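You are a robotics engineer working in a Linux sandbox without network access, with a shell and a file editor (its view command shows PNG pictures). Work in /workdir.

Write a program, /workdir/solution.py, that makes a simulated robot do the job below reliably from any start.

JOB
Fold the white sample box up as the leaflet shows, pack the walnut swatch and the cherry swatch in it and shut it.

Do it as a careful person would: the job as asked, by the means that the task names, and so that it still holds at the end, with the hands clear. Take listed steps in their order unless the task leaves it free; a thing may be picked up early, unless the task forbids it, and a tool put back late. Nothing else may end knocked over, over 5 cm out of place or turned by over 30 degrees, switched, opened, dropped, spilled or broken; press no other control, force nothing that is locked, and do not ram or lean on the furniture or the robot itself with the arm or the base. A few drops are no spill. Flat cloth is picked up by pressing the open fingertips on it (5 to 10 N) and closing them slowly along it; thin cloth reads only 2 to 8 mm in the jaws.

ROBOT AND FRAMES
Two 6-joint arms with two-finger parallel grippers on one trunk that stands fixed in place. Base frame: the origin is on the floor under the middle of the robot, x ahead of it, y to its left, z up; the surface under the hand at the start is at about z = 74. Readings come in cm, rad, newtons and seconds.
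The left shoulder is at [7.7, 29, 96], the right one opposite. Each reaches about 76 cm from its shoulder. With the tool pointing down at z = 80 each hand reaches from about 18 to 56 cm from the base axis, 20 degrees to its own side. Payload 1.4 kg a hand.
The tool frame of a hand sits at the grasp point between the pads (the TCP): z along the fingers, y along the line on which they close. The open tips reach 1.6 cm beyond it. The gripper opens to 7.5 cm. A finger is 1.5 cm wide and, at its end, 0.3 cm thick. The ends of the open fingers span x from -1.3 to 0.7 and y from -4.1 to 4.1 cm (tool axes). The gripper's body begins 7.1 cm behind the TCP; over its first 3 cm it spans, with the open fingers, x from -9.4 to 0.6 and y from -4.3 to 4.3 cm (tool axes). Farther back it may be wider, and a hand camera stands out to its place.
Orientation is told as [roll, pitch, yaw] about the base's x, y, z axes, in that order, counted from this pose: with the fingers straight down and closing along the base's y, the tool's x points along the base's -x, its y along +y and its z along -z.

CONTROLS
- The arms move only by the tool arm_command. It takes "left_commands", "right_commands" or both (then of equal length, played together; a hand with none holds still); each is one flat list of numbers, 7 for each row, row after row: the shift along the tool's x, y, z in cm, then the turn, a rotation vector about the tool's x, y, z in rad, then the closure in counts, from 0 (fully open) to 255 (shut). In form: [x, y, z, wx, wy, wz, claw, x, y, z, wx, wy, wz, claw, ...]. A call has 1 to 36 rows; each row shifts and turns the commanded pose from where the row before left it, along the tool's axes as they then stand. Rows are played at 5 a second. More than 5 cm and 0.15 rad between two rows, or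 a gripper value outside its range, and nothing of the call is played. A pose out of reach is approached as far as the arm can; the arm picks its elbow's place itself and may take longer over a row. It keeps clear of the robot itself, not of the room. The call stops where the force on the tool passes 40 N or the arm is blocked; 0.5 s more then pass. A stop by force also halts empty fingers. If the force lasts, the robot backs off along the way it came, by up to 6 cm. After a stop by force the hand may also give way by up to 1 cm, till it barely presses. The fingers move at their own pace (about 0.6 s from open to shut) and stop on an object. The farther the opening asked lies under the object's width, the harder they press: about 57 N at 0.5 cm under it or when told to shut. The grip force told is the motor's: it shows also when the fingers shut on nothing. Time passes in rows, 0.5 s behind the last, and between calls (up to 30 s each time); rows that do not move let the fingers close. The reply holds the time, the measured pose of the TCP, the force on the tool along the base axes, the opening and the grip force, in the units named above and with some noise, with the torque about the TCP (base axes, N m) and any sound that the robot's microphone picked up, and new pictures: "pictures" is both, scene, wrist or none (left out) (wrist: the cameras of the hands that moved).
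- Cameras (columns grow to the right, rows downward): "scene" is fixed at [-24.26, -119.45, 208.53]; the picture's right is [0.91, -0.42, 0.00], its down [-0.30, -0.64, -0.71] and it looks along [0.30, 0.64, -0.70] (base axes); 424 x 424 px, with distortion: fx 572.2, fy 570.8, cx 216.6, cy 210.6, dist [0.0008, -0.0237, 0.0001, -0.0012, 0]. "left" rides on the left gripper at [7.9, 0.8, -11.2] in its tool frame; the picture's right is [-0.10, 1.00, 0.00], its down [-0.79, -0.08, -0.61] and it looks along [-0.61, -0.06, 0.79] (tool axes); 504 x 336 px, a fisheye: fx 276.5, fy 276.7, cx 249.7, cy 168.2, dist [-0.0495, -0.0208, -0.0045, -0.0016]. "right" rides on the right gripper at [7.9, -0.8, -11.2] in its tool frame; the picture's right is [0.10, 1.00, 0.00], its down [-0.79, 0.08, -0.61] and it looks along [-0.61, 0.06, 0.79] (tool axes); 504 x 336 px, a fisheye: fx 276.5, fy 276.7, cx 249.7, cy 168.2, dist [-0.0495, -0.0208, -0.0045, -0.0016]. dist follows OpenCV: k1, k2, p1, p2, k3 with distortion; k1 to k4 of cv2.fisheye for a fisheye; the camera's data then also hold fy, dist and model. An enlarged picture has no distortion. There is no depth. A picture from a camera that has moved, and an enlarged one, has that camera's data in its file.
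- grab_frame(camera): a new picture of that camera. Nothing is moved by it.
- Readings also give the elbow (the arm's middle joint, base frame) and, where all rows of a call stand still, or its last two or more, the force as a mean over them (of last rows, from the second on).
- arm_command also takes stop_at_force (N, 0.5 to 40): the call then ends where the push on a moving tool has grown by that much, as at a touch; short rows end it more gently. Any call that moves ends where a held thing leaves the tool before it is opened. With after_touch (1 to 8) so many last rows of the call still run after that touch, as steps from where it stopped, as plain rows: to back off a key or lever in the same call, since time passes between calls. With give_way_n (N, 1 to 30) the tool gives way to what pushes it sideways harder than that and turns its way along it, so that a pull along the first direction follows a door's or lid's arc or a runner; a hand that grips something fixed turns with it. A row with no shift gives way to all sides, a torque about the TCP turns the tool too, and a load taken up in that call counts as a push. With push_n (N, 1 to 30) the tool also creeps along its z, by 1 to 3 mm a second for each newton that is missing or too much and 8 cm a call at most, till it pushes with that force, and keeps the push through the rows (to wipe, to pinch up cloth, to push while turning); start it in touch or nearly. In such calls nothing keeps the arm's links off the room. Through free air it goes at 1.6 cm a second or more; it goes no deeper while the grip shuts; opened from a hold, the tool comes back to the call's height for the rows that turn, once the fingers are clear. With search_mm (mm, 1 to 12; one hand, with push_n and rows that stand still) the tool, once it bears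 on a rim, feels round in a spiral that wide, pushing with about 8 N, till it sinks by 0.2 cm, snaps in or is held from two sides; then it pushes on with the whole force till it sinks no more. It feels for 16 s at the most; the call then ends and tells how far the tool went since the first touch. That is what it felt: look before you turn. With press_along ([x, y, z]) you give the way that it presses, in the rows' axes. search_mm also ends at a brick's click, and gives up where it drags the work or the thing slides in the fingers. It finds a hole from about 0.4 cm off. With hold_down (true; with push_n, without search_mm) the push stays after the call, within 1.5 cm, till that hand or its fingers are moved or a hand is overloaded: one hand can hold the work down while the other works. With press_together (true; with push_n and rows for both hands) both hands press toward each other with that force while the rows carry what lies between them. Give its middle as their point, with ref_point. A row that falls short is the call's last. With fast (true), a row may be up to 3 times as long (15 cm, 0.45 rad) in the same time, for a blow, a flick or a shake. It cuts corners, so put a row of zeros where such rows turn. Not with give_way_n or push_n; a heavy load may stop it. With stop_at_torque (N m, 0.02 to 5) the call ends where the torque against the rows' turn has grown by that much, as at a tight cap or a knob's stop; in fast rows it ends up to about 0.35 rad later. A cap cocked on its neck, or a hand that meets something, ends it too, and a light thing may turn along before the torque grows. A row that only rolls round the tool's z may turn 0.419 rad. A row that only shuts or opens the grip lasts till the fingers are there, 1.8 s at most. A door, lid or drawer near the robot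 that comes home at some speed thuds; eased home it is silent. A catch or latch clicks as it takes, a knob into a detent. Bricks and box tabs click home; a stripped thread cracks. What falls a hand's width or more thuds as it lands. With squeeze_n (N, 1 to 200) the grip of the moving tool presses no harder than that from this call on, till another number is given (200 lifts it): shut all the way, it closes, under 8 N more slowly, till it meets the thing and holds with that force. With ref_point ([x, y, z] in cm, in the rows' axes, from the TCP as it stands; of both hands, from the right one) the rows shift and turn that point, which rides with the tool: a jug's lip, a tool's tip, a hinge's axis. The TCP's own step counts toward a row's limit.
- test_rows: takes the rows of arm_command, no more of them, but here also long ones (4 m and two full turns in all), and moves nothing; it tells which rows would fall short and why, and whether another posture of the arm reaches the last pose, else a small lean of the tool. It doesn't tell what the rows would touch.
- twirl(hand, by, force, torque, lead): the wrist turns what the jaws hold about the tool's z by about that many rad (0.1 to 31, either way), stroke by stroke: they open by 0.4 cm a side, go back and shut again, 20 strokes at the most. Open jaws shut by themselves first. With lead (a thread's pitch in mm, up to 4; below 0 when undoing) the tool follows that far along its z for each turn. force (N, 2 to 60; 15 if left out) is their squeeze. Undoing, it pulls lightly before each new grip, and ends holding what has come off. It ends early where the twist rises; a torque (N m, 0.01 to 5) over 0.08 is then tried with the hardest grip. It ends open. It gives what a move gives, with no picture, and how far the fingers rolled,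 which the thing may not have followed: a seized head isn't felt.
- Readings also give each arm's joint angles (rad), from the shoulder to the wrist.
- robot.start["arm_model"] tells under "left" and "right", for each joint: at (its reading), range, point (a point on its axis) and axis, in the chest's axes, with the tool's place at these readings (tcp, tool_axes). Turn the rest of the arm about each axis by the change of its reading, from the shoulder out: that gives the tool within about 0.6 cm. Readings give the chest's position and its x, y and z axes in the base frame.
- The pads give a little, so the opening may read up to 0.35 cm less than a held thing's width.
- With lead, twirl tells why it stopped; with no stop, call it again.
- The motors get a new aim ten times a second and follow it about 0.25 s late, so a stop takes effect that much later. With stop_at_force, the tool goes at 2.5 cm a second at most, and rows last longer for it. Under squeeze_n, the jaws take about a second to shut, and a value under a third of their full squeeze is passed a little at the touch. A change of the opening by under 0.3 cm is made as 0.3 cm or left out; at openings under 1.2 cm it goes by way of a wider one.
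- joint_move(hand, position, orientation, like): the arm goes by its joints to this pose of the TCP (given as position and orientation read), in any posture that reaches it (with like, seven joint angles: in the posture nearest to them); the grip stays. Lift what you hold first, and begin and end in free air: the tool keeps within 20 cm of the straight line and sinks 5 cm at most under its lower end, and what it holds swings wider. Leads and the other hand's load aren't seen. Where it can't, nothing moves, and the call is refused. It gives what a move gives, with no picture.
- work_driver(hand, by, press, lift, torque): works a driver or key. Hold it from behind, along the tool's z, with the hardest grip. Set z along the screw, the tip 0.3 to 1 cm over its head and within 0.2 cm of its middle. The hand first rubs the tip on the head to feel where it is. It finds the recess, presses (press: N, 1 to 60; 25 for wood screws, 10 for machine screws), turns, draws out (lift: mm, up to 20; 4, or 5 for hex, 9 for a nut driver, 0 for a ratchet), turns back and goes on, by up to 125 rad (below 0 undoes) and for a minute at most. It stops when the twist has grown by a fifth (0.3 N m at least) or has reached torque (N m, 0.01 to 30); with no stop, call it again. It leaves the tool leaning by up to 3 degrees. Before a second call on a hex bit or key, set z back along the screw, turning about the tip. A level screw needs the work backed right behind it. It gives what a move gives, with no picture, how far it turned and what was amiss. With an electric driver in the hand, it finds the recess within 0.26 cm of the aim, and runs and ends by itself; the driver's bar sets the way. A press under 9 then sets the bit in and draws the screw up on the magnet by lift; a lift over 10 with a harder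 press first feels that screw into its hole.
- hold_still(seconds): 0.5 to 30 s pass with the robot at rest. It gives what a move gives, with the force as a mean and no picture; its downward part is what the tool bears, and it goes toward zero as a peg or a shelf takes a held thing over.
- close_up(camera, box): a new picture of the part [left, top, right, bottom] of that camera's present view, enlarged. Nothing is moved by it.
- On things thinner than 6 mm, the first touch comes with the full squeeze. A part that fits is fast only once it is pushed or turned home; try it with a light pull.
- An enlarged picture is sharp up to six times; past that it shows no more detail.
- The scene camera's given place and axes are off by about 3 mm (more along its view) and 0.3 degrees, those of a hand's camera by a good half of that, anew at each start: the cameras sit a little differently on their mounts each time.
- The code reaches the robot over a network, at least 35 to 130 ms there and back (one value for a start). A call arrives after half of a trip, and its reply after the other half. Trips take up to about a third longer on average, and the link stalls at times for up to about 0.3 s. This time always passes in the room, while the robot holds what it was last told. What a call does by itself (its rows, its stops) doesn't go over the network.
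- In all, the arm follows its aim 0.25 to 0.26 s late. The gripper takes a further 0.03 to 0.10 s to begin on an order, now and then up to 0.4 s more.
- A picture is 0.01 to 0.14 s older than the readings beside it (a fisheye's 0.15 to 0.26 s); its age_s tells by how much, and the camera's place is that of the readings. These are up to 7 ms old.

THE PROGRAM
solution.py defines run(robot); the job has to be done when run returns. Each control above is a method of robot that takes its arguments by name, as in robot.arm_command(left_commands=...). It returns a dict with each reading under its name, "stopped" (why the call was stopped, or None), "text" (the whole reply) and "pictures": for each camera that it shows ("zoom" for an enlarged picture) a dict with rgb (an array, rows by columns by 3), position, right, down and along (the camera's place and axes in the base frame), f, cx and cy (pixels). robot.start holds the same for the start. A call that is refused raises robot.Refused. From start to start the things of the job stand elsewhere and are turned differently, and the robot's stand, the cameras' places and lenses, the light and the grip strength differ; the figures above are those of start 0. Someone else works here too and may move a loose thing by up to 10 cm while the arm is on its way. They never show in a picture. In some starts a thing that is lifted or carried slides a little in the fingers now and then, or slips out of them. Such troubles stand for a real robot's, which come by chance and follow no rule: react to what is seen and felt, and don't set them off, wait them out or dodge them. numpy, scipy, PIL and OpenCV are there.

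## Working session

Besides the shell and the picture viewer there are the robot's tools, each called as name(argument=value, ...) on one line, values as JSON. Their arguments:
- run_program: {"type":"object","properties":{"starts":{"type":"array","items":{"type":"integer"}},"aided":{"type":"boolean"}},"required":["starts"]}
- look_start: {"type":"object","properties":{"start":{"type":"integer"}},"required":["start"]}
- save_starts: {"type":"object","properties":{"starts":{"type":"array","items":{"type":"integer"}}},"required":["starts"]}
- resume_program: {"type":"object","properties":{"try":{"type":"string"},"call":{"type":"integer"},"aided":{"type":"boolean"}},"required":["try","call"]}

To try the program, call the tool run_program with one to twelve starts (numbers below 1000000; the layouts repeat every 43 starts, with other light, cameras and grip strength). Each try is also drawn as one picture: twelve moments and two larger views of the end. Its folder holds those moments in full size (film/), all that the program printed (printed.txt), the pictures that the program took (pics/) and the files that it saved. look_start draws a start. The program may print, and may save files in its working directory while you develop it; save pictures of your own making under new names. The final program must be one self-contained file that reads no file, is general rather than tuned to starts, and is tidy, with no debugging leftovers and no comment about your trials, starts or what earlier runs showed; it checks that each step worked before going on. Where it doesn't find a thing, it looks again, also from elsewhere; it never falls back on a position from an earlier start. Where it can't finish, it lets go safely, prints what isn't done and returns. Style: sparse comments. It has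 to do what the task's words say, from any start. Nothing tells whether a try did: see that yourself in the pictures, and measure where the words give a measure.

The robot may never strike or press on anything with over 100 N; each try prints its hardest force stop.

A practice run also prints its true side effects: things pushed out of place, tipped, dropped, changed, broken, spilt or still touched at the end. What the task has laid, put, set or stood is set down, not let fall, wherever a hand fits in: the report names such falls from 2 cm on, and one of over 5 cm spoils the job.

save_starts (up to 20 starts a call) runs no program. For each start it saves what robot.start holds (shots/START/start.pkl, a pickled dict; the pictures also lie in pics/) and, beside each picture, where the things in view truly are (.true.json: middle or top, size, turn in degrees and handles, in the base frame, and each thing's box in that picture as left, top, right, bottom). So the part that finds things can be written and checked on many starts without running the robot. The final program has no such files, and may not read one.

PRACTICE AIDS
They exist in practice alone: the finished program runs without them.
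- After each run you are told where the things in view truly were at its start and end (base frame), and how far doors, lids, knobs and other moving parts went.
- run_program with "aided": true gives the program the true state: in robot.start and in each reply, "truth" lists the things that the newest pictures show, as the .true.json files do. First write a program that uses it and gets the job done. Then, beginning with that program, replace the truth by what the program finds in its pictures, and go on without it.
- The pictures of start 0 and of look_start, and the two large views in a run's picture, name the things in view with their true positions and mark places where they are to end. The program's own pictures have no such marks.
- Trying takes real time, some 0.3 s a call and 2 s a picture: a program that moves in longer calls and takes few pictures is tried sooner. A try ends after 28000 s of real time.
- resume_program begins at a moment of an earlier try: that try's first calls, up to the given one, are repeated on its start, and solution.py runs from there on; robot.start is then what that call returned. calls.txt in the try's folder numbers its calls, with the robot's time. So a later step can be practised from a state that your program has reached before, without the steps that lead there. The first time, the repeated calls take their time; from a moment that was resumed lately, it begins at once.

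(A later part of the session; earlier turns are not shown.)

View /workdir/view/a.png

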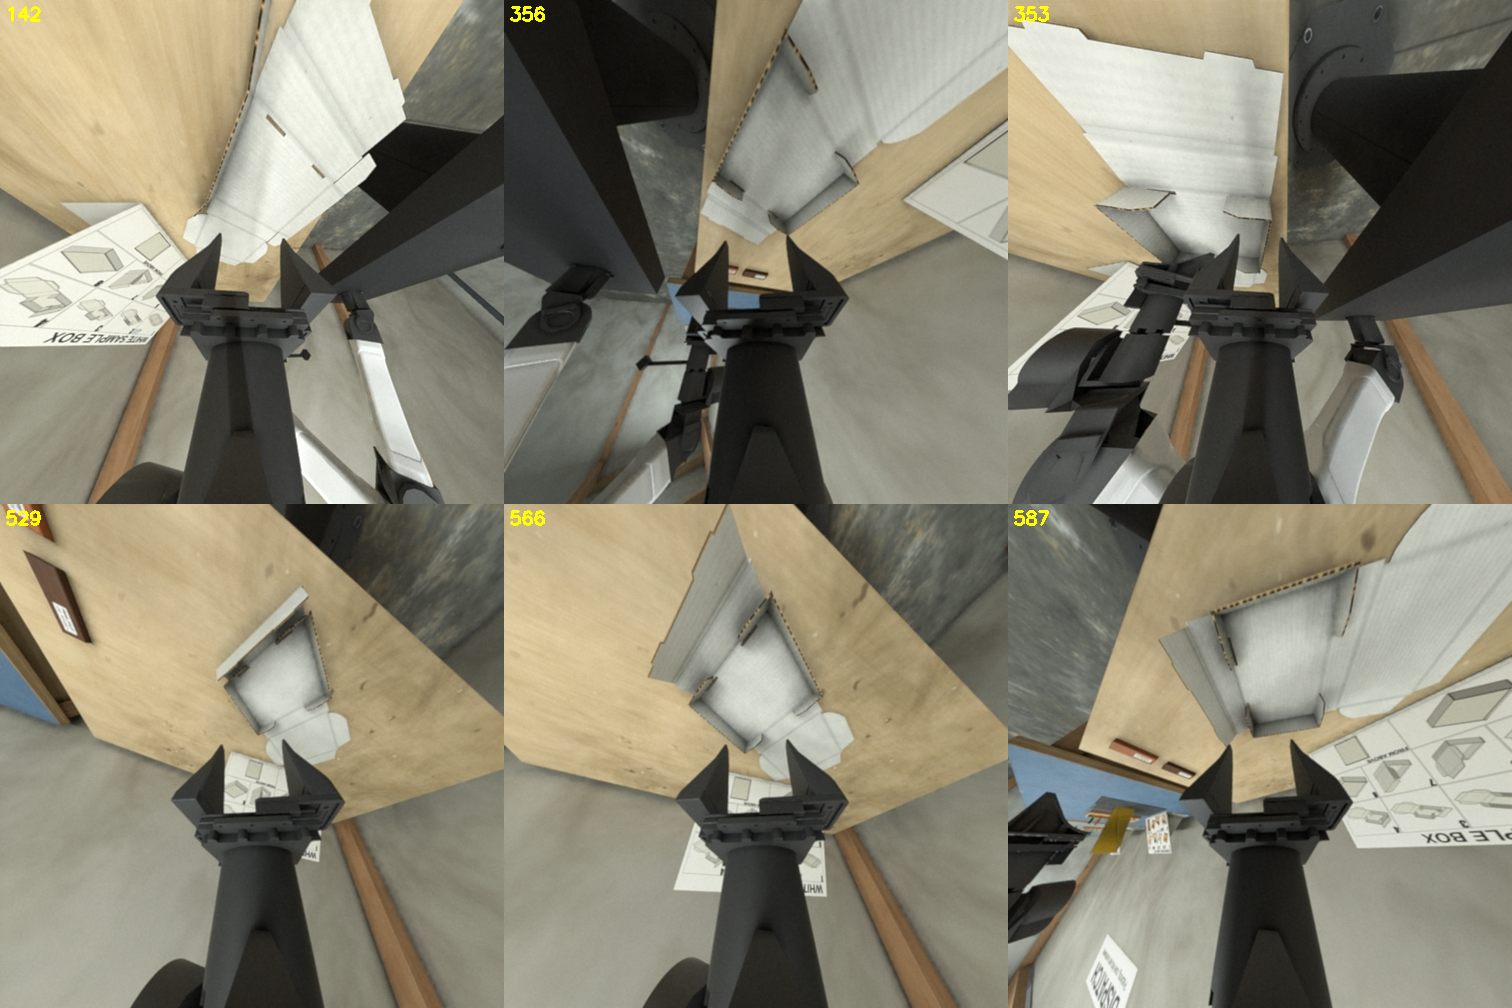

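```bash
cd /workdir; ls; wc -l src/*.py dev/*.py; pgrep -af python | head
```

```text
dev
lg.sh
mk.sh
mont.py
old
pics
runs
shots
solution.py
src
start0
view
    66 src/00_head.py
   147 src/10_blank.py
   157 src/20_arm.py
   175 src/30_see.py
    99 src/35_find.py
   184 src/40_cell.py
   135 src/50_plan.py
   282 src/60_strokes.py
    92 src/65_tasks.py
    70 src/70_hands.py
   165 src/75_eyes.py
   172 src/78_move.py
   239 src/80_job.py
   111 dev/dbg.py
    67 dev/dry.py
     4 dev/dryfrom.py
    13 dev/env.py
    21 dev/f1.py
    13 dev/f2.py
    17 dev/f3.py
    12 dev/f4.py
     1 dev/full.py
    10 dev/lk.py
    31 dev/p1.py
    25 dev/p2.py
    12 dev/p3.py
    19 dev/p4.py
     2 dev/sub.py
  2341 total
```

```bash
cd /workdir; cat src/00_head.py src/10_blank.py src/20_arm.py
```

```text
"""Folds the sample box from its flat blank, packs the two swatches and shuts the lid.

Lengths are in cm, forces in N. The box frame has its origin under the middle of the base, u towards
the far side wall, v towards the lid and z up.
"""
from collections import Counter, namedtuple
from contextlib import suppress
from copy import deepcopy
from itertools import product

import cv2
import numpy as np
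from scipy.spatial.transform import Rotation

rad, deg, norm = np.radians, np.degrees, np.linalg.norm
U, V, Z = np.eye(3)
HANDS = ('left', 'right')


class Trouble(Exception):
    pass


def skew(a):
    return np.array([[0, -a[2], a[1]], [a[2], 0, -a[0]], [-a[1], a[0], 0]])


def rv(w):
    angle = norm(w)
    K = skew(np.asarray(w) / max(angle, 1e-12))
    return np.eye(3) + np.sin(angle) * K + (1 - np.cos(angle)) * K @ K


def rvec(R):
    return Rotation.from_matrix(R).as_rotvec()


def turn(axis, degrees):
    return rv(rad(degrees) * np.asarray(axis, float))


def cross(a, b):
    return a[..., [1, 2, 0]] * b[..., [2, 0, 1]] - a[..., [2, 0, 1]] * b[..., [1, 2, 0]]


def dot(a, b):
    return np.sum(a * b, -1)


def unit(a):
    return a / (norm(a, axis=-1, keepdims=True) + 1e-12)


def heading(degrees):
    return np.array([np.cos(rad(degrees)), np.sin(rad(degrees)), 0])


def bearing(a):
    return deg(np.arctan2(a[1], a[0]))


def down(yaw=0, lean=0, towards=0):
    """Tool pointing down with its body towards yaw, then leant so that the fingers point towards a heading."""
    return turn(heading(towards - 90), lean) @ turn(Z, yaw) @ np.diag([-1.0, 1.0, -1.0])


# The blank

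CARD = 0.3


def mirrored(half):
    return half + [(-u, v) for u, v in half[::-1]]


def blank_panels():
    """name: parent, a point of the crease, the way the panel lies from it, its convex outlines."""
    tabs = [[(s * 3.9, -18.18), (s * 7.0, -18.18), (s * 7.2, -17.88), (s * 3.7, -17.88)] for s in (1, -1)]
    panels = {
        'base': (None, (0, 0), (1, 0), [mirrored([(9.65, -8.16), (9.65, 8.17)])]),
        'front': ('base', (0, -8.16), (0, -1), [mirrored([(9.8, -12.86), (9.8, -8.16)])]),
        'top': ('front', (0, -12.86), (0, -1), [mirrored([(9.45, -13.54), (9.45, -12.86)])]),
        'inner': ('top', (0, -13.54), (0, -1), [mirrored([(9.25, -17.88), (9.45, -13.54)])] + tabs),
        'back': ('base', (0, 8.17), (0, 1), [mirrored([(9.65, 8.17), (9.65, 12.87)])]),
        'lid': ('back', (0, 12.87), (0, 1), [mirrored([(9.2, 12.87), (9.2, 28.13)])]),
        'tuck': ('lid', (0, 28.13), (0, 1), [mirrored([(8.7, 28.13), (7.5, 32.0)])])}
    for s, at in ((1, 'far '), (-1, 'near ')):
        for name, parent, crease, way, shape in (
                ('side', 'base', (9.65, 0), (s, 0), [(9.65, -7.82), (14.37, -7.82), (14.37, 7.82), (9.65, 7.82)]),
                ('front ear', at + 'side', (0, -7.82), (0, -1),
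                 [(10.03, -7.82), (10.03, -13.64), (13.22, -13.64), (14.22, -11.6), (14.22, -7.82)]),
                ('back ear', at + 'side', (0, 7.82), (0, 1),
                 [(10.03, 7.82), (14.22, 7.82), (14.22, 11.3), (13.22, 13.3), (10.03, 13.3)]),
                ('wing', 'lid', (9.2, 0), (s, 0),
                 [(9.2, 13.45), (9.95, 13.65), (10.75, 14.15), (11.5, 15.0), (12.3, 16.15), (13.1, 17.8), (13.1, 26.0),
                  (9.2, 27.45)])):
            panels[at + name] = (parent, (s * crease[0], crease[1]), way, [[(s * u, v) for u, v in shape]])
    return panels


def borders(shape):
    """Start, direction, length and outward normal of each side of a convex outline."""
    start = np.array(shape, float)
    step = np.roll(start, -1, 0) - start
    out = unit(step)[:, ::-1] * [1, -1]
    return start, unit(step), norm(step, axis=1), out * np.sign(out[0] @ (start[0] - start.mean(0)))


BLANK = blank_panels()
NAMES = list(BLANK)
PIECES = [(i, *borders(shape)) for i, name in enumerate(NAMES) for shape in BLANK[name][3]]
CREASE = np.array([[*BLANK[name][1], CARD / 2] for name in NAMES])
WAY = np.array([[*BLANK[name][2], 0.0] for name in NAMES])
HINGE = cross(WAY, Z)
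PARENT = [None] + [NAMES.index(BLANK[name][0]) for name in NAMES[1:]]


def carried():
    """[i, j] tells whether panel j swings with the crease of panel i."""
    below = np.eye(len(NAMES), dtype=bool)
    for i in range(len(NAMES) - 1, 0, -1):
        below[PARENT[i]] |= below[i]
    return below


def outline(step=0.4):
    """Samples along all borders: panel, point, outward normal, and whether the border is a crease."""
    rows = []
    for i, *sides in PIECES:
        for start, way, length, out in zip(*sides):
            n = max(1, int(length / step))
            for p in start + ((np.arange(n) + 0.5) / n * length)[:, None] * way:
                joined = any(np.all(np.sum((p + 0.05 * out - a) * o, 1) < 0.02) for _, a, _, _, o in PIECES)
                rows.append([i, *p, CARD / 2, *out, 0, joined])
    rows = np.array(rows)
    return rows[:, 0].astype(int), rows[:, 1:4], rows[:, 4:7], rows[:, 7] > 0


CARRIED = carried()
EDGE_PANEL, EDGE_POINT, EDGE_OUT, EDGE_JOINED = outline()


class Shape:
    """The blank with its base at (B, c) and its creases at the given angles."""

    def __init__(self, B, c, angles):
        self.R, self.t = np.empty((len(NAMES), 3, 3)), np.empty((len(NAMES), 3))
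        self.R[0], self.t[0], self.angles = B, c, angles
        for i in range(1, len(NAMES)):
            j = PARENT[i]
            self.R[i] = self.R[j] @ rv(angles[i] * HINGE[i])
            self.t[i] = self.t[j] + (self.R[j] - self.R[i]) @ CREASE[i]

    def angle(self, name):
        return deg(self.angles[NAMES.index(name)])

    def folded(self, folds):
        angles = [rad(folds[name]) if name in folds else a for name, a in zip(NAMES, self.angles)]
        return Shape(self.R[0], self.t[0], angles)

    def at(self, name, u, v, z=CARD / 2):
        i = NAMES.index(name)
        return self.R[i] @ [u, v, z] + self.t[i]

    def flat(self):
        """The panels that lie on the table."""
        return [name for name, R, t in zip(NAMES, self.R, self.t) if R[2, 2] > 0.99 and abs(t[2] - self.t[0, 2]) < 2]

    def axes(self, name):
        return self.R[NAMES.index(name)]

    def edge(self, idx, face):
        """Points on one face of the card, and the outward and face normals there."""
        R = self.R[EDGE_PANEL[idx]]
        local = EDGE_POINT[idx] + np.multiply.outer(face, Z) * CARD / 2
        return (np.einsum('nij,nj->ni', R, local) + self.t[EDGE_PANEL[idx]],
                np.einsum('nij,nj->ni', R, EDGE_OUT[idx]), R[:, :, 2])

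    def hit(self, eye, points):
        """Share of the way from the eye to each point at which the ray first meets the card."""
        first = np.full(len(points), np.inf)
        for i, start, _, _, out in PIECES:
            e, d = (eye - self.t[i]) @ self.R[i], (points - eye) @ self.R[i]
            for z in (0, CARD):
                s = (z - e[2]) / np.where(np.abs(d[:, 2]) < 1e-9, 1e-9, d[:, 2])
                inside = ((e[:2] + s[:, None] * d[:, :2]) @ out.T < np.sum(start * out, 1)).all(1)
                first = np.where(inside & (s > 0), np.minimum(first, s), first)
        return first

    def seen(self, eye):
        """Border samples in sight that have something darker beyond them, and the face turned to the eye."""
        idx = np.arange(len(EDGE_POINT))
        middle, out, up = self.edge(idx, 0 * idx)
        ray = unit(eye - middle)
        facing = np.sum(ray * up, 1)
        P = self.edge(idx, np.sign(facing))[0]
        near = 1 - 0.1 / norm(eye - P, axis=1)
        beyond = self.hit(eye, P + 0.25 * out)
        rim = (np.sum(ray * out, 1) > 0.25) & ~EDGE_JOINED & (beyond > near)
        keep = (self.hit(eye, P - 0.1 * out) > near) & (np.abs(facing) > 0.12) & (np.isinf(beyond) | rim)
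        return idx[keep], np.sign(facing[keep])

    def gap(self, balls, skip=()):
        """Least distance from any of the balls to the card."""
        best = np.inf
        for i, start, _, _, out in PIECES:
            if NAMES[i] not in skip:
                p = (balls[..., :3] - self.t[i]) @ self.R[i]
                beside = np.maximum((p[..., :2] @ out.T - dot(start, out)).max(-1), 0)
                best = np.minimum(best, (np.hypot(beside, p[..., 2] - CARD / 2) - CARD / 2 - balls[..., 3]).min(-1))
        return best


# The arms

SERVO = np.array([80, 80, 80, 10, 10, 10]) * 100.0  # N cm per rad
FLEX = rad([0.12, 0.05, 0.05, 0.3, 0.35, 0.5]) / 100  # rad per N cm
OPEN = 7.5
TIP = np.array([0.15, 0, 1.6])
WRIST = np.array([-4.4, 0, -16.62])
LINKS = [3.8] * 3 + [4.3] * 7 + [4.5]  # radii of the balls from the wrist to the elbow


def hand_balls():
    """Balls (x, y, z, r) that cover the shut hand in its tool frame, and the finger that each moves with."""
    balls = []
    for s in (-1, 1):
        for t in np.linspace(0, 1, 6):
            balls.append((0.4 + 0.3 * t, s * (0.1 + 1.5 * t), 1.3 - 6.4 * t, 0.35 + 0.7 * t, s))
            balls.append((-0.2 - 6.7 * t, s * (0.1 + 1.8 * t), 1.3 - 5.9 * t, 0.35 + 0.8 * t, s))
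    balls += [(x, y, -6.9, 1.1, 0) for x in (-9.2, -4.4, 0.4) for y in (-5.7, -1.9, 1.9, 5.7)]
    balls += [(-4.4, 0, z, 3.0, 0) for z in (-11, -14, -16.5)]
    balls += [(3.5, 0, -12.2, 1.2, 0), (6.3, 0, -12.2, 1.2, 0), (9.3, 0, -11.9, 2.3, 0)]
    return np.array(balls)


HAND = hand_balls()
FINGERS = HAND[:, 4] != 0
ZERO = np.zeros(3)


class Step(namedtuple('Step', 'at R point width force torque', defaults=(TIP, OPEN, ZERO, ZERO))):
    """A point of the tool at a place, with the load that the hand exerts there; may hold arrays of them."""

    @property
    def tcp(self):
        return self.at - dot(self.R, self.point[..., None, :])

    def raised(self, height):
        return Step(self.at + height * Z, self.R, self.point, self.width)

    def moved(self, R, t):
        return Step(self.at @ R.T + t, R @ self.R, self.point, self.width, self.force @ R.T, self.torque @ R.T)


def lowest(R):
    """The corner of the fingertip that meets the table first."""
    return TIP - 0.55 * np.clip(R[2, 0] * 10, -1, 1) * U


def with_radii(middles, radii):
    return np.concatenate([middles, np.broadcast_to(np.reshape(radii, (-1, 1)), middles.shape[:-1] + (1,))], -1)


def hand_at(p, R, width):
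    local = HAND[:, :3] + np.multiply.outer(np.divide(width, 2), np.outer(HAND[:, 4], V))
    return with_radii(local @ np.swapaxes(R, -1, -2) + p[..., None, :], HAND[:, 3])


def read_pose(reply, hand):
    R = Rotation.from_euler('xyz', reply[hand + '_orientation']).as_matrix() @ down()
    return np.array(reply[hand + '_position'], float), R


class Arm:
    """Kinematics and state of one arm. Joint angles are true ones: the reading plus self.offset."""

    def __init__(self, start, hand):
        model = start['arm_model'][hand]
        chest, origin = np.array(start['chest axes'], float).T, np.array(start['chest position'], float)
        self.hand = hand
        self.side = 1 if hand == 'left' else -1
        self.joints = [i for i, a in enumerate(model['axis']) if norm(a) > 0.5]
        self.home, self.range = np.array(model['at'])[self.joints], np.array(model['range'])[self.joints]
        self.point = np.array(model['point'])[self.joints] @ chest.T + origin
        self.axis = unit(np.array(model['axis'])[self.joints] @ chest.T)
        self.K = np.array([skew(a) for a in self.axis])
        self.tcp = chest @ model['tcp'] + origin
        self.tool = Rotation.from_matrix(chest @ np.array(model['tool_axes']).T).as_matrix()
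        p, R, points, _ = self.fk(np.array([0, 0, 0, 0, np.pi / 2, 0]))
        self.links = np.diff(np.vstack([points[:4], p + R @ WRIST]) @ [1j, 0, 1])
        self.range[2, 0] = 0.3 - np.angle(self.links[2] / self.links[1])
        self.offset, self.claw, self.holding, self.load, self.adrift = np.zeros(6), 0, None, np.zeros((0, 4)), False
        self.read(start)
        self.aim, self.aim_pose = self.reading, read_pose(start, hand)

    def read(self, reply):
        self.reading = np.array(reply[self.hand + '_joint angles'])[self.joints]
        self.width = reply[self.hand + '_gripper_width']
        self.force = np.array(reply[self.hand + '_wrist_force'])

    @property
    def q(self):
        return self.reading + self.offset - (self.aim - self.reading) * SERVO * FLEX

    def fk(self, q):
        """TCP, tool axes, and a point and the direction of each joint's axis."""
        d = (q - self.home)[..., None, None]
        steps = np.eye(3) + np.sin(d) * self.K + (1 - np.cos(d)) * (self.K @ self.K)
        R, t = np.eye(3), np.zeros(3)
        points, axes = np.empty(q.shape + (3,)), np.empty(q.shape + (3,))
        for i in range(6):
            points[..., i, :], axes[..., i, :] = R @ self.point[i] + t, R @ self.axis[i]
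            R = R @ steps[..., i, :, :]
            t = points[..., i, :] - R @ self.point[i]
        return R @ self.tcp + t, R @ self.tool, points, axes

    def where(self, point=TIP):
        p, R = self.fk(self.q)[:2]
        return p + R @ point

    def ik(self, p, R):
        """Joint angles for a pose, elbow up; a pose out of reach gives a straight elbow."""
        shoulder, upper, lower, last = self.links
        wrist = p + R @ WRIST - self.point[0]
        radial = unit(wrist * [1, 1, 0])
        lateral = cross(Z, radial)
        axis = unit(cross(R[..., 2], lateral))
        pitch = (np.arctan2(dot(axis, radial), axis[..., 2]) + np.pi / 2) % (2 * np.pi)
        span = wrist[..., 2] + 1j * dot(wrist, radial) - shoulder - last * np.exp(1j * pitch)
        cosine = (abs(span) ** 2 - abs(upper) ** 2 - abs(lower) ** 2) / (2 * abs(upper * lower))
        elbow = np.arccos(np.clip(cosine, -1, 1)) - np.angle(lower / upper)
        lift = np.angle(span / (upper + lower * np.exp(1j * elbow)))
        return np.stack([-self.side * np.arctan2(wrist[..., 1], wrist[..., 0]), lift, elbow, pitch - lift - elbow,
                         np.arccos(np.clip(-self.side * dot(R[..., 2], lateral), -1, 1)),
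                         self.side * np.arctan2(-dot(R[..., 1], axis), -dot(R[..., 0], axis))], -1)

    def margin(self, q):
        """Distance in rad to the nearest joint limit."""
        return np.minimum(q - self.offset - self.range[:, 0], self.range[:, 1] - q + self.offset).min(-1)

    def solve(self, step):
        """Joint angles for a step, and those to aim at, so that the soft joints exert its load there."""
        q = self.ik(step.tcp, step.R)
        _, _, points, axes = self.fk(q)
        moment = cross(step.at[..., None, :] - points, step.force[..., None, :]) + step.torque[..., None, :]
        return q, q + dot(axes, moment) * (1 / SERVO + FLEX)

    def balls(self, q, width=None):
        p, R, points, axes = self.fk(q)
        elbow, wrist, fifth = (points[..., i, :] for i in (2, 3, 4))
        knee = elbow - 5.8 * cross(axes[..., 2, :], unit(wrist - elbow))
        motor = fifth + 3.1 * self.side * axes[..., 4, :]
        links = np.stack([*np.linspace(wrist, motor, 3), *np.linspace(knee, wrist, 7), elbow], -2)
        load = self.load[:, :3] @ np.swapaxes(R, -1, -2) + p[..., None, :]
        return np.concatenate([hand_at(p, R, self.width if width is None else width),
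                               with_radii(links, LINKS), with_radii(load, self.load[:, 3])], -2)


def ball_gap(A, B):
    """Least gap between the balls A (..., n, 4) and the balls B (m, 4)."""
    squares = dot(A[..., :3], A[..., :3])[..., None] + dot(B[:, :3], B[:, :3]) - 2 * A[..., :3] @ B[:, :3].T
    return ((np.sqrt(np.abs(squares)) - B[:, 3]).min(-1) - A[..., 3]).min(-1)


def block_gap(balls, middle, half, R=np.eye(3)):
    outside = np.abs((balls[..., :3] - middle) @ R) - half
    return (norm(np.maximum(outside, 0), axis=-1) + np.minimum(outside.max(-1), 0) - balls[..., 3]).min(-1)
```

```bash
cd /workdir; cat src/30_see.py src/35_find.py
```

```text
# Pictures

class View:
    """An undistorted picture with its camera; what the robot itself hides is blanked out."""

    def __init__(self, picture, balls):
        self.rgb, self.f = picture['rgb'], picture['f']
        self.centre = np.array([picture['cx'], picture['cy']])
        self.eye = np.array(picture['position'], float)
        self.M = np.array([picture['right'], picture['down'], picture['along']], float).T
        soft = cv2.GaussianBlur(self.rgb, (0, 0), 1.5).astype(np.float32)
        top, low = soft.max(2), soft.min(2)
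        dark = ((top < 0.45 * np.percentile(top, 90)) & (top - low < 0.25 * top + 6)).astype(np.uint8)
        square = np.ones((7, 7), np.uint8)
        hidden = cv2.dilate(cv2.morphologyEx(dark, cv2.MORPH_OPEN, square), square) > 0
        rays = unit(np.dstack([*(np.indices(dark.shape)[::-1] - self.centre[:, None, None]), np.full(dark.shape, self.f)]))
        for *middle, radius in balls:
            local = (middle - self.eye) @ self.M
            hidden |= rays @ local > np.sqrt(max(local @ local - radius ** 2, 0))
        self.log = cv2.GaussianBlur(np.log(self.rgb.astype(np.float32) + 25), (0, 0), 0.8)
        self.log[hidden] = np.nan
        self.tone = self.log[..., 2] - 0.75 * self.log[..., 0]

    def blank_out(self, middle, half, R):
        corners, depth = self.project(middle + (np.array(list(product((-1, 1), repeat=3))) * (half + 0.4)) @ R.T)
        if depth.min() > 2:
            cv2.fillConvexPoly(self.log, cv2.convexHull(corners.astype(np.int32)), [np.nan] * 3)

    def colours(self, points):
        """Log colours at an array of points of two dimensions."""
        return sample(self.log, np.clip(self.project(points)[0], -9, 9999))

    def project(self, points):
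        local = (points - self.eye) @ self.M
        return self.f * local[..., :2] / np.maximum(local[..., 2:], 1e-3) + self.centre, local[..., 2]

    def slope(self, points, normals):
        """How far each point's image moves along its normal, per cm that the point moves."""
        local = (points - self.eye) @ self.M
        depth = np.maximum(local[:, 2:], 1e-3)
        return np.column_stack([normals, -np.sum(normals * local[:, :2] / depth, 1)]) @ self.M.T * self.f / depth

    def across(self, shape, idx, face):
        """Border samples that lie in the picture: index, face, point, pixel and outward normal in the picture."""
        P, out, up = shape.edge(idx, face)
        uv, depth = self.project(P)
        normal = unit(self.project(P + 0.05 * cross(up, out))[0] - uv)[:, ::-1] * [1, -1]
        normal *= np.sign(np.sum(normal * (self.project(P + 0.05 * out)[0] - uv), 1))[:, None]
        ok = (depth > 4) & (uv > 3).all(1) & (uv < np.array(self.rgb.shape[1::-1]) - 3).all(1)
        return idx[ok], face[ok], P[ok], uv[ok], normal[ok]

    def edges(self, uv, normal, reach):
        """Offset and strength of the likeliest fall from light to dark along each normal."""
        steps = np.arange(-np.ceil(reach.max()) - 1.5, np.ceil(reach.max()) + 1.6, 0.5)
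        line = sample(self.tone, uv[:, None] + steps[None, :, None] * normal[:, None])
        fall = np.nan_to_num(line[:, :-4] - line[:, 4:])
        before, here, after, steps = fall[:, :-2], fall[:, 1:-1], fall[:, 2:], steps[3:-3]
        peak = (here >= before) & (here > after) & (before > 0) & (after > 0) & (np.abs(steps) <= reach[:, None])
        score = np.where(peak, np.minimum(here, 0.2) * np.exp(-0.5 * (steps / reach[:, None]) ** 2), 0)
        best = np.arange(len(uv)), score.argmax(1)
        bend = np.minimum(before[best] - 2 * here[best] + after[best], -1e-6)
        return steps[best[1]] + 0.25 * (before[best] - after[best]) / bend, score[best] / 0.2


def sample(image, uv):
    return cv2.remap(image, np.asarray(uv, np.float32), None, cv2.INTER_LINEAR, borderValue=[np.nan] * 4)


class Tracker:
    """Kalman filter over the box's place, its creases, and each arm's joint offsets and camera mount."""
    SHIFT, TURN, FOLD = slice(0, 3), slice(3, 6), slice(6, 6 + len(NAMES))

    def __init__(self, table):
        self.x = np.zeros(self.FOLD.stop + 36)
        self.x[2] = table
        arm = np.r_[rad([1, 1, 1, 1.5, 1.5, 2]), np.zeros(6), [0.15] * 3, rad([0.2] * 3)]
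        self.C = np.diag(np.r_[2, 2, 0.2, 0, 0, 0.1, np.zeros(len(NAMES)), arm, arm] ** 2)

    def own(self, arm):
        """The states of an arm: joint offsets, their part that holds for one picture only, and the camera mount."""
        return self.FOLD.stop + 18 * HANDS.index(arm.hand) + np.arange(18)

    def doubt(self, index, sigma, value=None):
        """Forget what is known of these states."""
        self.C[index, :], self.C[:, index] = 0, 0
        where = np.arange(len(self.x))[index]
        self.C[where, where] = np.square(sigma)
        if value is not None:
            self.x[index] = value

    @property
    def pose(self):
        return np.array([*self.x[:2], deg(self.x[5])])

    def put(self, pose, shift, degrees):
        self.doubt([0, 1, 5], [shift, shift, rad(degrees)], [*pose[:2], rad(pose[2])])

    def may_have_moved(self, shift, degrees):
        raised = self.FOLD.start + np.flatnonzero(np.abs(self.x[self.FOLD]) > 0.1)
        self.C[[0, 1, 5], [0, 1, 5]] += np.square([shift, shift, rad(degrees)])
        self.C[raised, raised] += rad(1) ** 2

    def expect(self, folds, sigma):
        for name, degrees in folds.items():
            self.doubt(self.FOLD.start + NAMES.index(name), rad(sigma), rad(degrees))

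    def angle(self, name):
        return deg(self.x[self.FOLD][NAMES.index(name)])

    def spread(self, name):
        return deg(np.sqrt(np.diag(self.C)[self.FOLD][NAMES.index(name)]))

    def shape(self, x=None):
        x = self.x.copy() if x is None else x
        return Shape(rv(x[3:6] * [1, 1, 0]) @ rv(x[5] * Z), x[:3], x[self.FOLD])

    def place(self, view, x):
        """Put the view's camera where the state says it is; returns the twists that would move it."""
        own = x[self.own(view.arm)]
        p, R, points, axes = view.arm.fk(view.q + own[:6] + own[6:12])
        view.eye, view.M = p + R @ (view.mount[0] + own[12:15]), R @ rv(own[15:]) @ view.mount[1]
        joints = np.column_stack([axes, cross(points, axes)])
        return np.vstack([joints, joints, np.column_stack([np.zeros((3, 3)), R.T]),
                          np.column_stack([R.T, cross(view.eye, R.T)])])

    def jacobian(self, view, x, shape, idx, P, normal):
        twists = np.zeros((len(x), 6))
        twists[self.own(view.arm)] = -self.place(view, x)
        twists[self.SHIFT, 3:] = np.eye(3)
        twists[self.TURN] = np.column_stack([np.eye(3), cross(x[:3], np.eye(3))])
        hinges = np.einsum('nij,nj->ni', shape.R, HINGE)
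        twists[self.FOLD] = np.column_stack([hinges, cross(np.einsum('nij,nj->ni', shape.R, CREASE) + shape.t, hinges)])
        slope = view.slope(P, normal)
        J = np.column_stack([cross(P, slope), slope]) @ twists.T
        J[:, self.FOLD] *= CARRIED[:, EDGE_PANEL[idx]].T
        return J, norm(slope, axis=1)

    def fitted(self, view, folds={}, pose=None):
        """A copy that has started from a guess and matched the blank's borders to a hand's picture.

        Its found and missed count the border samples in sight that the picture does and does not bear out.
        """
        new = deepcopy(self)
        new.doubt(self.own(view.arm)[6:12], rad(0.25), 0)
        new.expect(folds, 6)
        if pose is not None:
            new.put(pose, 0.7, 2)
        new.found = new.missed = 0
        x, C = new.x.copy(), new.C
        for share in (1, 0.7, 0.45, 0.25, 0.12, 0.05, 0, 0):
            shape = self.shape(x)
            self.place(view, x)
            idx, face, P, uv, normal = view.across(shape, *shape.seen(view.eye))
            if len(idx) < 10:
                return new
            J, scale = self.jacobian(view, x, shape, idx, P, normal)
            noise = np.hypot(0.4, 0.05 * scale)
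            wide = np.sqrt(np.sum(J @ (share ** 2 * new.C + C * (share < 0.3)) * J, 1))
            reach = np.minimum(2.5 * wide + 4 * noise, 45)
            offset, strength = view.edges(uv, normal, reach)
            rest, spread = offset, np.maximum(reach / 4, noise)
            for _ in range(4):
                weight = (strength > 0.25) / (8 * spread ** 2 + 8 * rest ** 2)
                A = J.T @ (weight[:, None] * J)
                C = new.C @ np.linalg.inv(np.eye(len(x)) + A @ new.C)
                step = new.x - x + C @ (J.T @ (weight * offset) + A @ (x - new.x))
                rest = offset - J @ step
            x = x + step
        new.x, new.C = x, (C + C.T) / 2
        shown = np.isfinite(sample(view.tone, uv[None])[0])
        new.matched = idx[shown], ((strength > 0.25) & (np.abs(rest) < 2.5 * noise))[shown]
        new.found, new.missed = new.matched[1].sum(), (~new.matched[1]).sum()
        return new


# Finding things

SWATCH = np.array([11, 4.8, 1.7])
LEAFLET = np.array([42, 29.7, 63.3])  # width, height and slope in degrees


def paler(step):
    return np.minimum(step[..., 2] + 0.15, step[..., 2] - step[..., 0])


def redder(step):
    return np.maximum(np.minimum(-0.6 * step[..., 1], 2 * (step[..., 0] - step[..., 1])), -0.03)


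def search(views, rim, contrast, pose, reach, swing, finest=0.2, allowed=lambda places: True):
    """The pose (x, y, yaw) near a given one at which a thing's rim stands out best, and how much it does.

    rim(view, pose) gives points of the rim and their outward directions, about the thing's upright axis.
    """
    step, merit = np.clip(reach / 8, finest, 1.0), 0
    while step >= finest:
        ticks = step * np.arange(-np.ceil(reach / step), np.ceil(reach / step) + 1)
        grid = np.stack(np.meshgrid(pose[0] + ticks, pose[1] + ticks, [0]), -1).reshape(-1, 1, 3)
        rims = [(view, *(a[::1 + int(len(a) * step / 60)] for a in rim(view, pose))) for view in views]
        notch = deg(step / max(norm(points[:, :2], axis=1).max(initial=1) for _, points, _ in rims)) * 1.4
        yaws = pose[2] + notch * np.arange(-np.ceil(swing / notch), np.ceil(swing / notch) + 1)
        total, count = np.zeros((2, len(yaws), len(grid)))
        for (i, yaw), (view, points, out) in product(enumerate(yaws), rims):
            if len(points):
                inner, outer = (view.colours(grid + (points + off * out) @ turn(Z, yaw).T)
                                for off in (-0.2 - 0.5 * step, 0.2 + step))
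                value = np.clip(contrast(inner - outer) / 0.15, -1, 1)
                total[i] += np.nansum(value, 1)
                count[i] += np.where(np.isnan(value), 0.5, 1).sum(1)
        score = np.where(allowed(grid[:, 0]), total / (count + 1), -1)
        i, j = np.unravel_index(score.argmax(), score.shape)
        pose, merit = np.array([*grid[j, 0, :2], yaws[i]]), score[i, j]
        reach, swing, step = 1.5 * step, 1.5 * notch, step / 2.4
    return pose, merit


def oblong(length, width):
    rows = [(start + f * size * way, out) for start, way, size, out in
            zip(*borders(mirrored([(length / 2, -width / 2), (length / 2, width / 2)])))
            for f in (np.arange(int(size)) + 0.5) / int(size)]
    return np.pad(np.array(rows), ((0, 0), (0, 0), (0, 1))).swapaxes(0, 1)


def swatch_rim(floor, rough=False):
    """A block shows its lower border towards the eye and its upper border away from it."""
    points, out = oblong(*SWATCH[:2])

    def rim(view, pose):
        eye = (view.eye - [*pose[:2], 0]) @ turn(Z, pose[2])
        return points + np.outer(floor + SWATCH[2] * np.where(rough, 0.5, dot(eye - points, out) < 0), Z), out
    return rim


def box_rim(shape):
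    def rim(view, pose):
        R = turn(Z, pose[2])
        upright = Shape(np.eye(3), shape.t[0] * Z, shape.angles)
        return upright.edge(*upright.seen((view.eye - [*pose[:2], 0]) @ R))[:2]
    return rim


def leaflet_rim(table):
    """The lower part of the leaflet, about the middle of its foot; it leans back along x."""
    points, out = oblong(*LEAFLET[1::-1])
    points = points + LEAFLET[1] / 2 * U
    low, R = points[:, 0] < 8, turn(V, -LEAFLET[2])
    return lambda view, pose: (points[low] @ R.T + table * Z, out[low] @ R.T)


def leaflet_block(pose, table, width=LEAFLET[0]):
    R = turn(Z, pose[2]) @ turn(V, -LEAFLET[2])
    return np.array([*pose[:2], table]) + R @ [LEAFLET[1] / 2, 0, -3], np.array([LEAFLET[1] / 2, width / 2, 3]), R


def table_outline(views, shape):
    """The convex hull of what has the colour of the table around the blank."""
    grid = np.stack(np.meshgrid(np.arange(5., 90), np.arange(-75., 76), [shape.t[0, 2]]), -1)[:, :, 0]
    points, out, _ = shape.edge(np.flatnonzero(~EDGE_JOINED), 0)
    votes = np.zeros(grid.shape[:2])
    for view in views:
        beside = view.colours((points + 1.5 * out)[None])[0]
        beside = beside[np.isfinite(beside[:, 0])]
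        if len(beside) > 40:
            wood, seen = (np.log(np.exp(c) - 20) for c in (np.median(beside, 0), view.colours(grid)))
            red, green, blue = np.moveaxis(seen - wood, -1, 0)
            alike = (np.abs(red - blue) < 0.4 * (wood[0] - wood[2])) & (np.abs(red - green) < 0.1) & (green > -0.7)
            votes += np.where(np.isnan(red), 0, alike - 0.6) / norm(grid - view.eye, axis=2) ** 3
    wood = votes > 0
    wood |= shape.gap(with_radii(grid[:, :, None], 0)) < 2
    _, parts = cv2.connectedComponents(cv2.morphologyEx(wood.astype(np.uint8), cv2.MORPH_OPEN, np.ones((7, 7))))
    middle = parts[np.unravel_index(norm(grid - shape.t[0], axis=2).argmin(), wood.shape)]
    return borders(cv2.convexHull(grid[parts == middle][:, :2].astype(np.float32))[:, 0])
```

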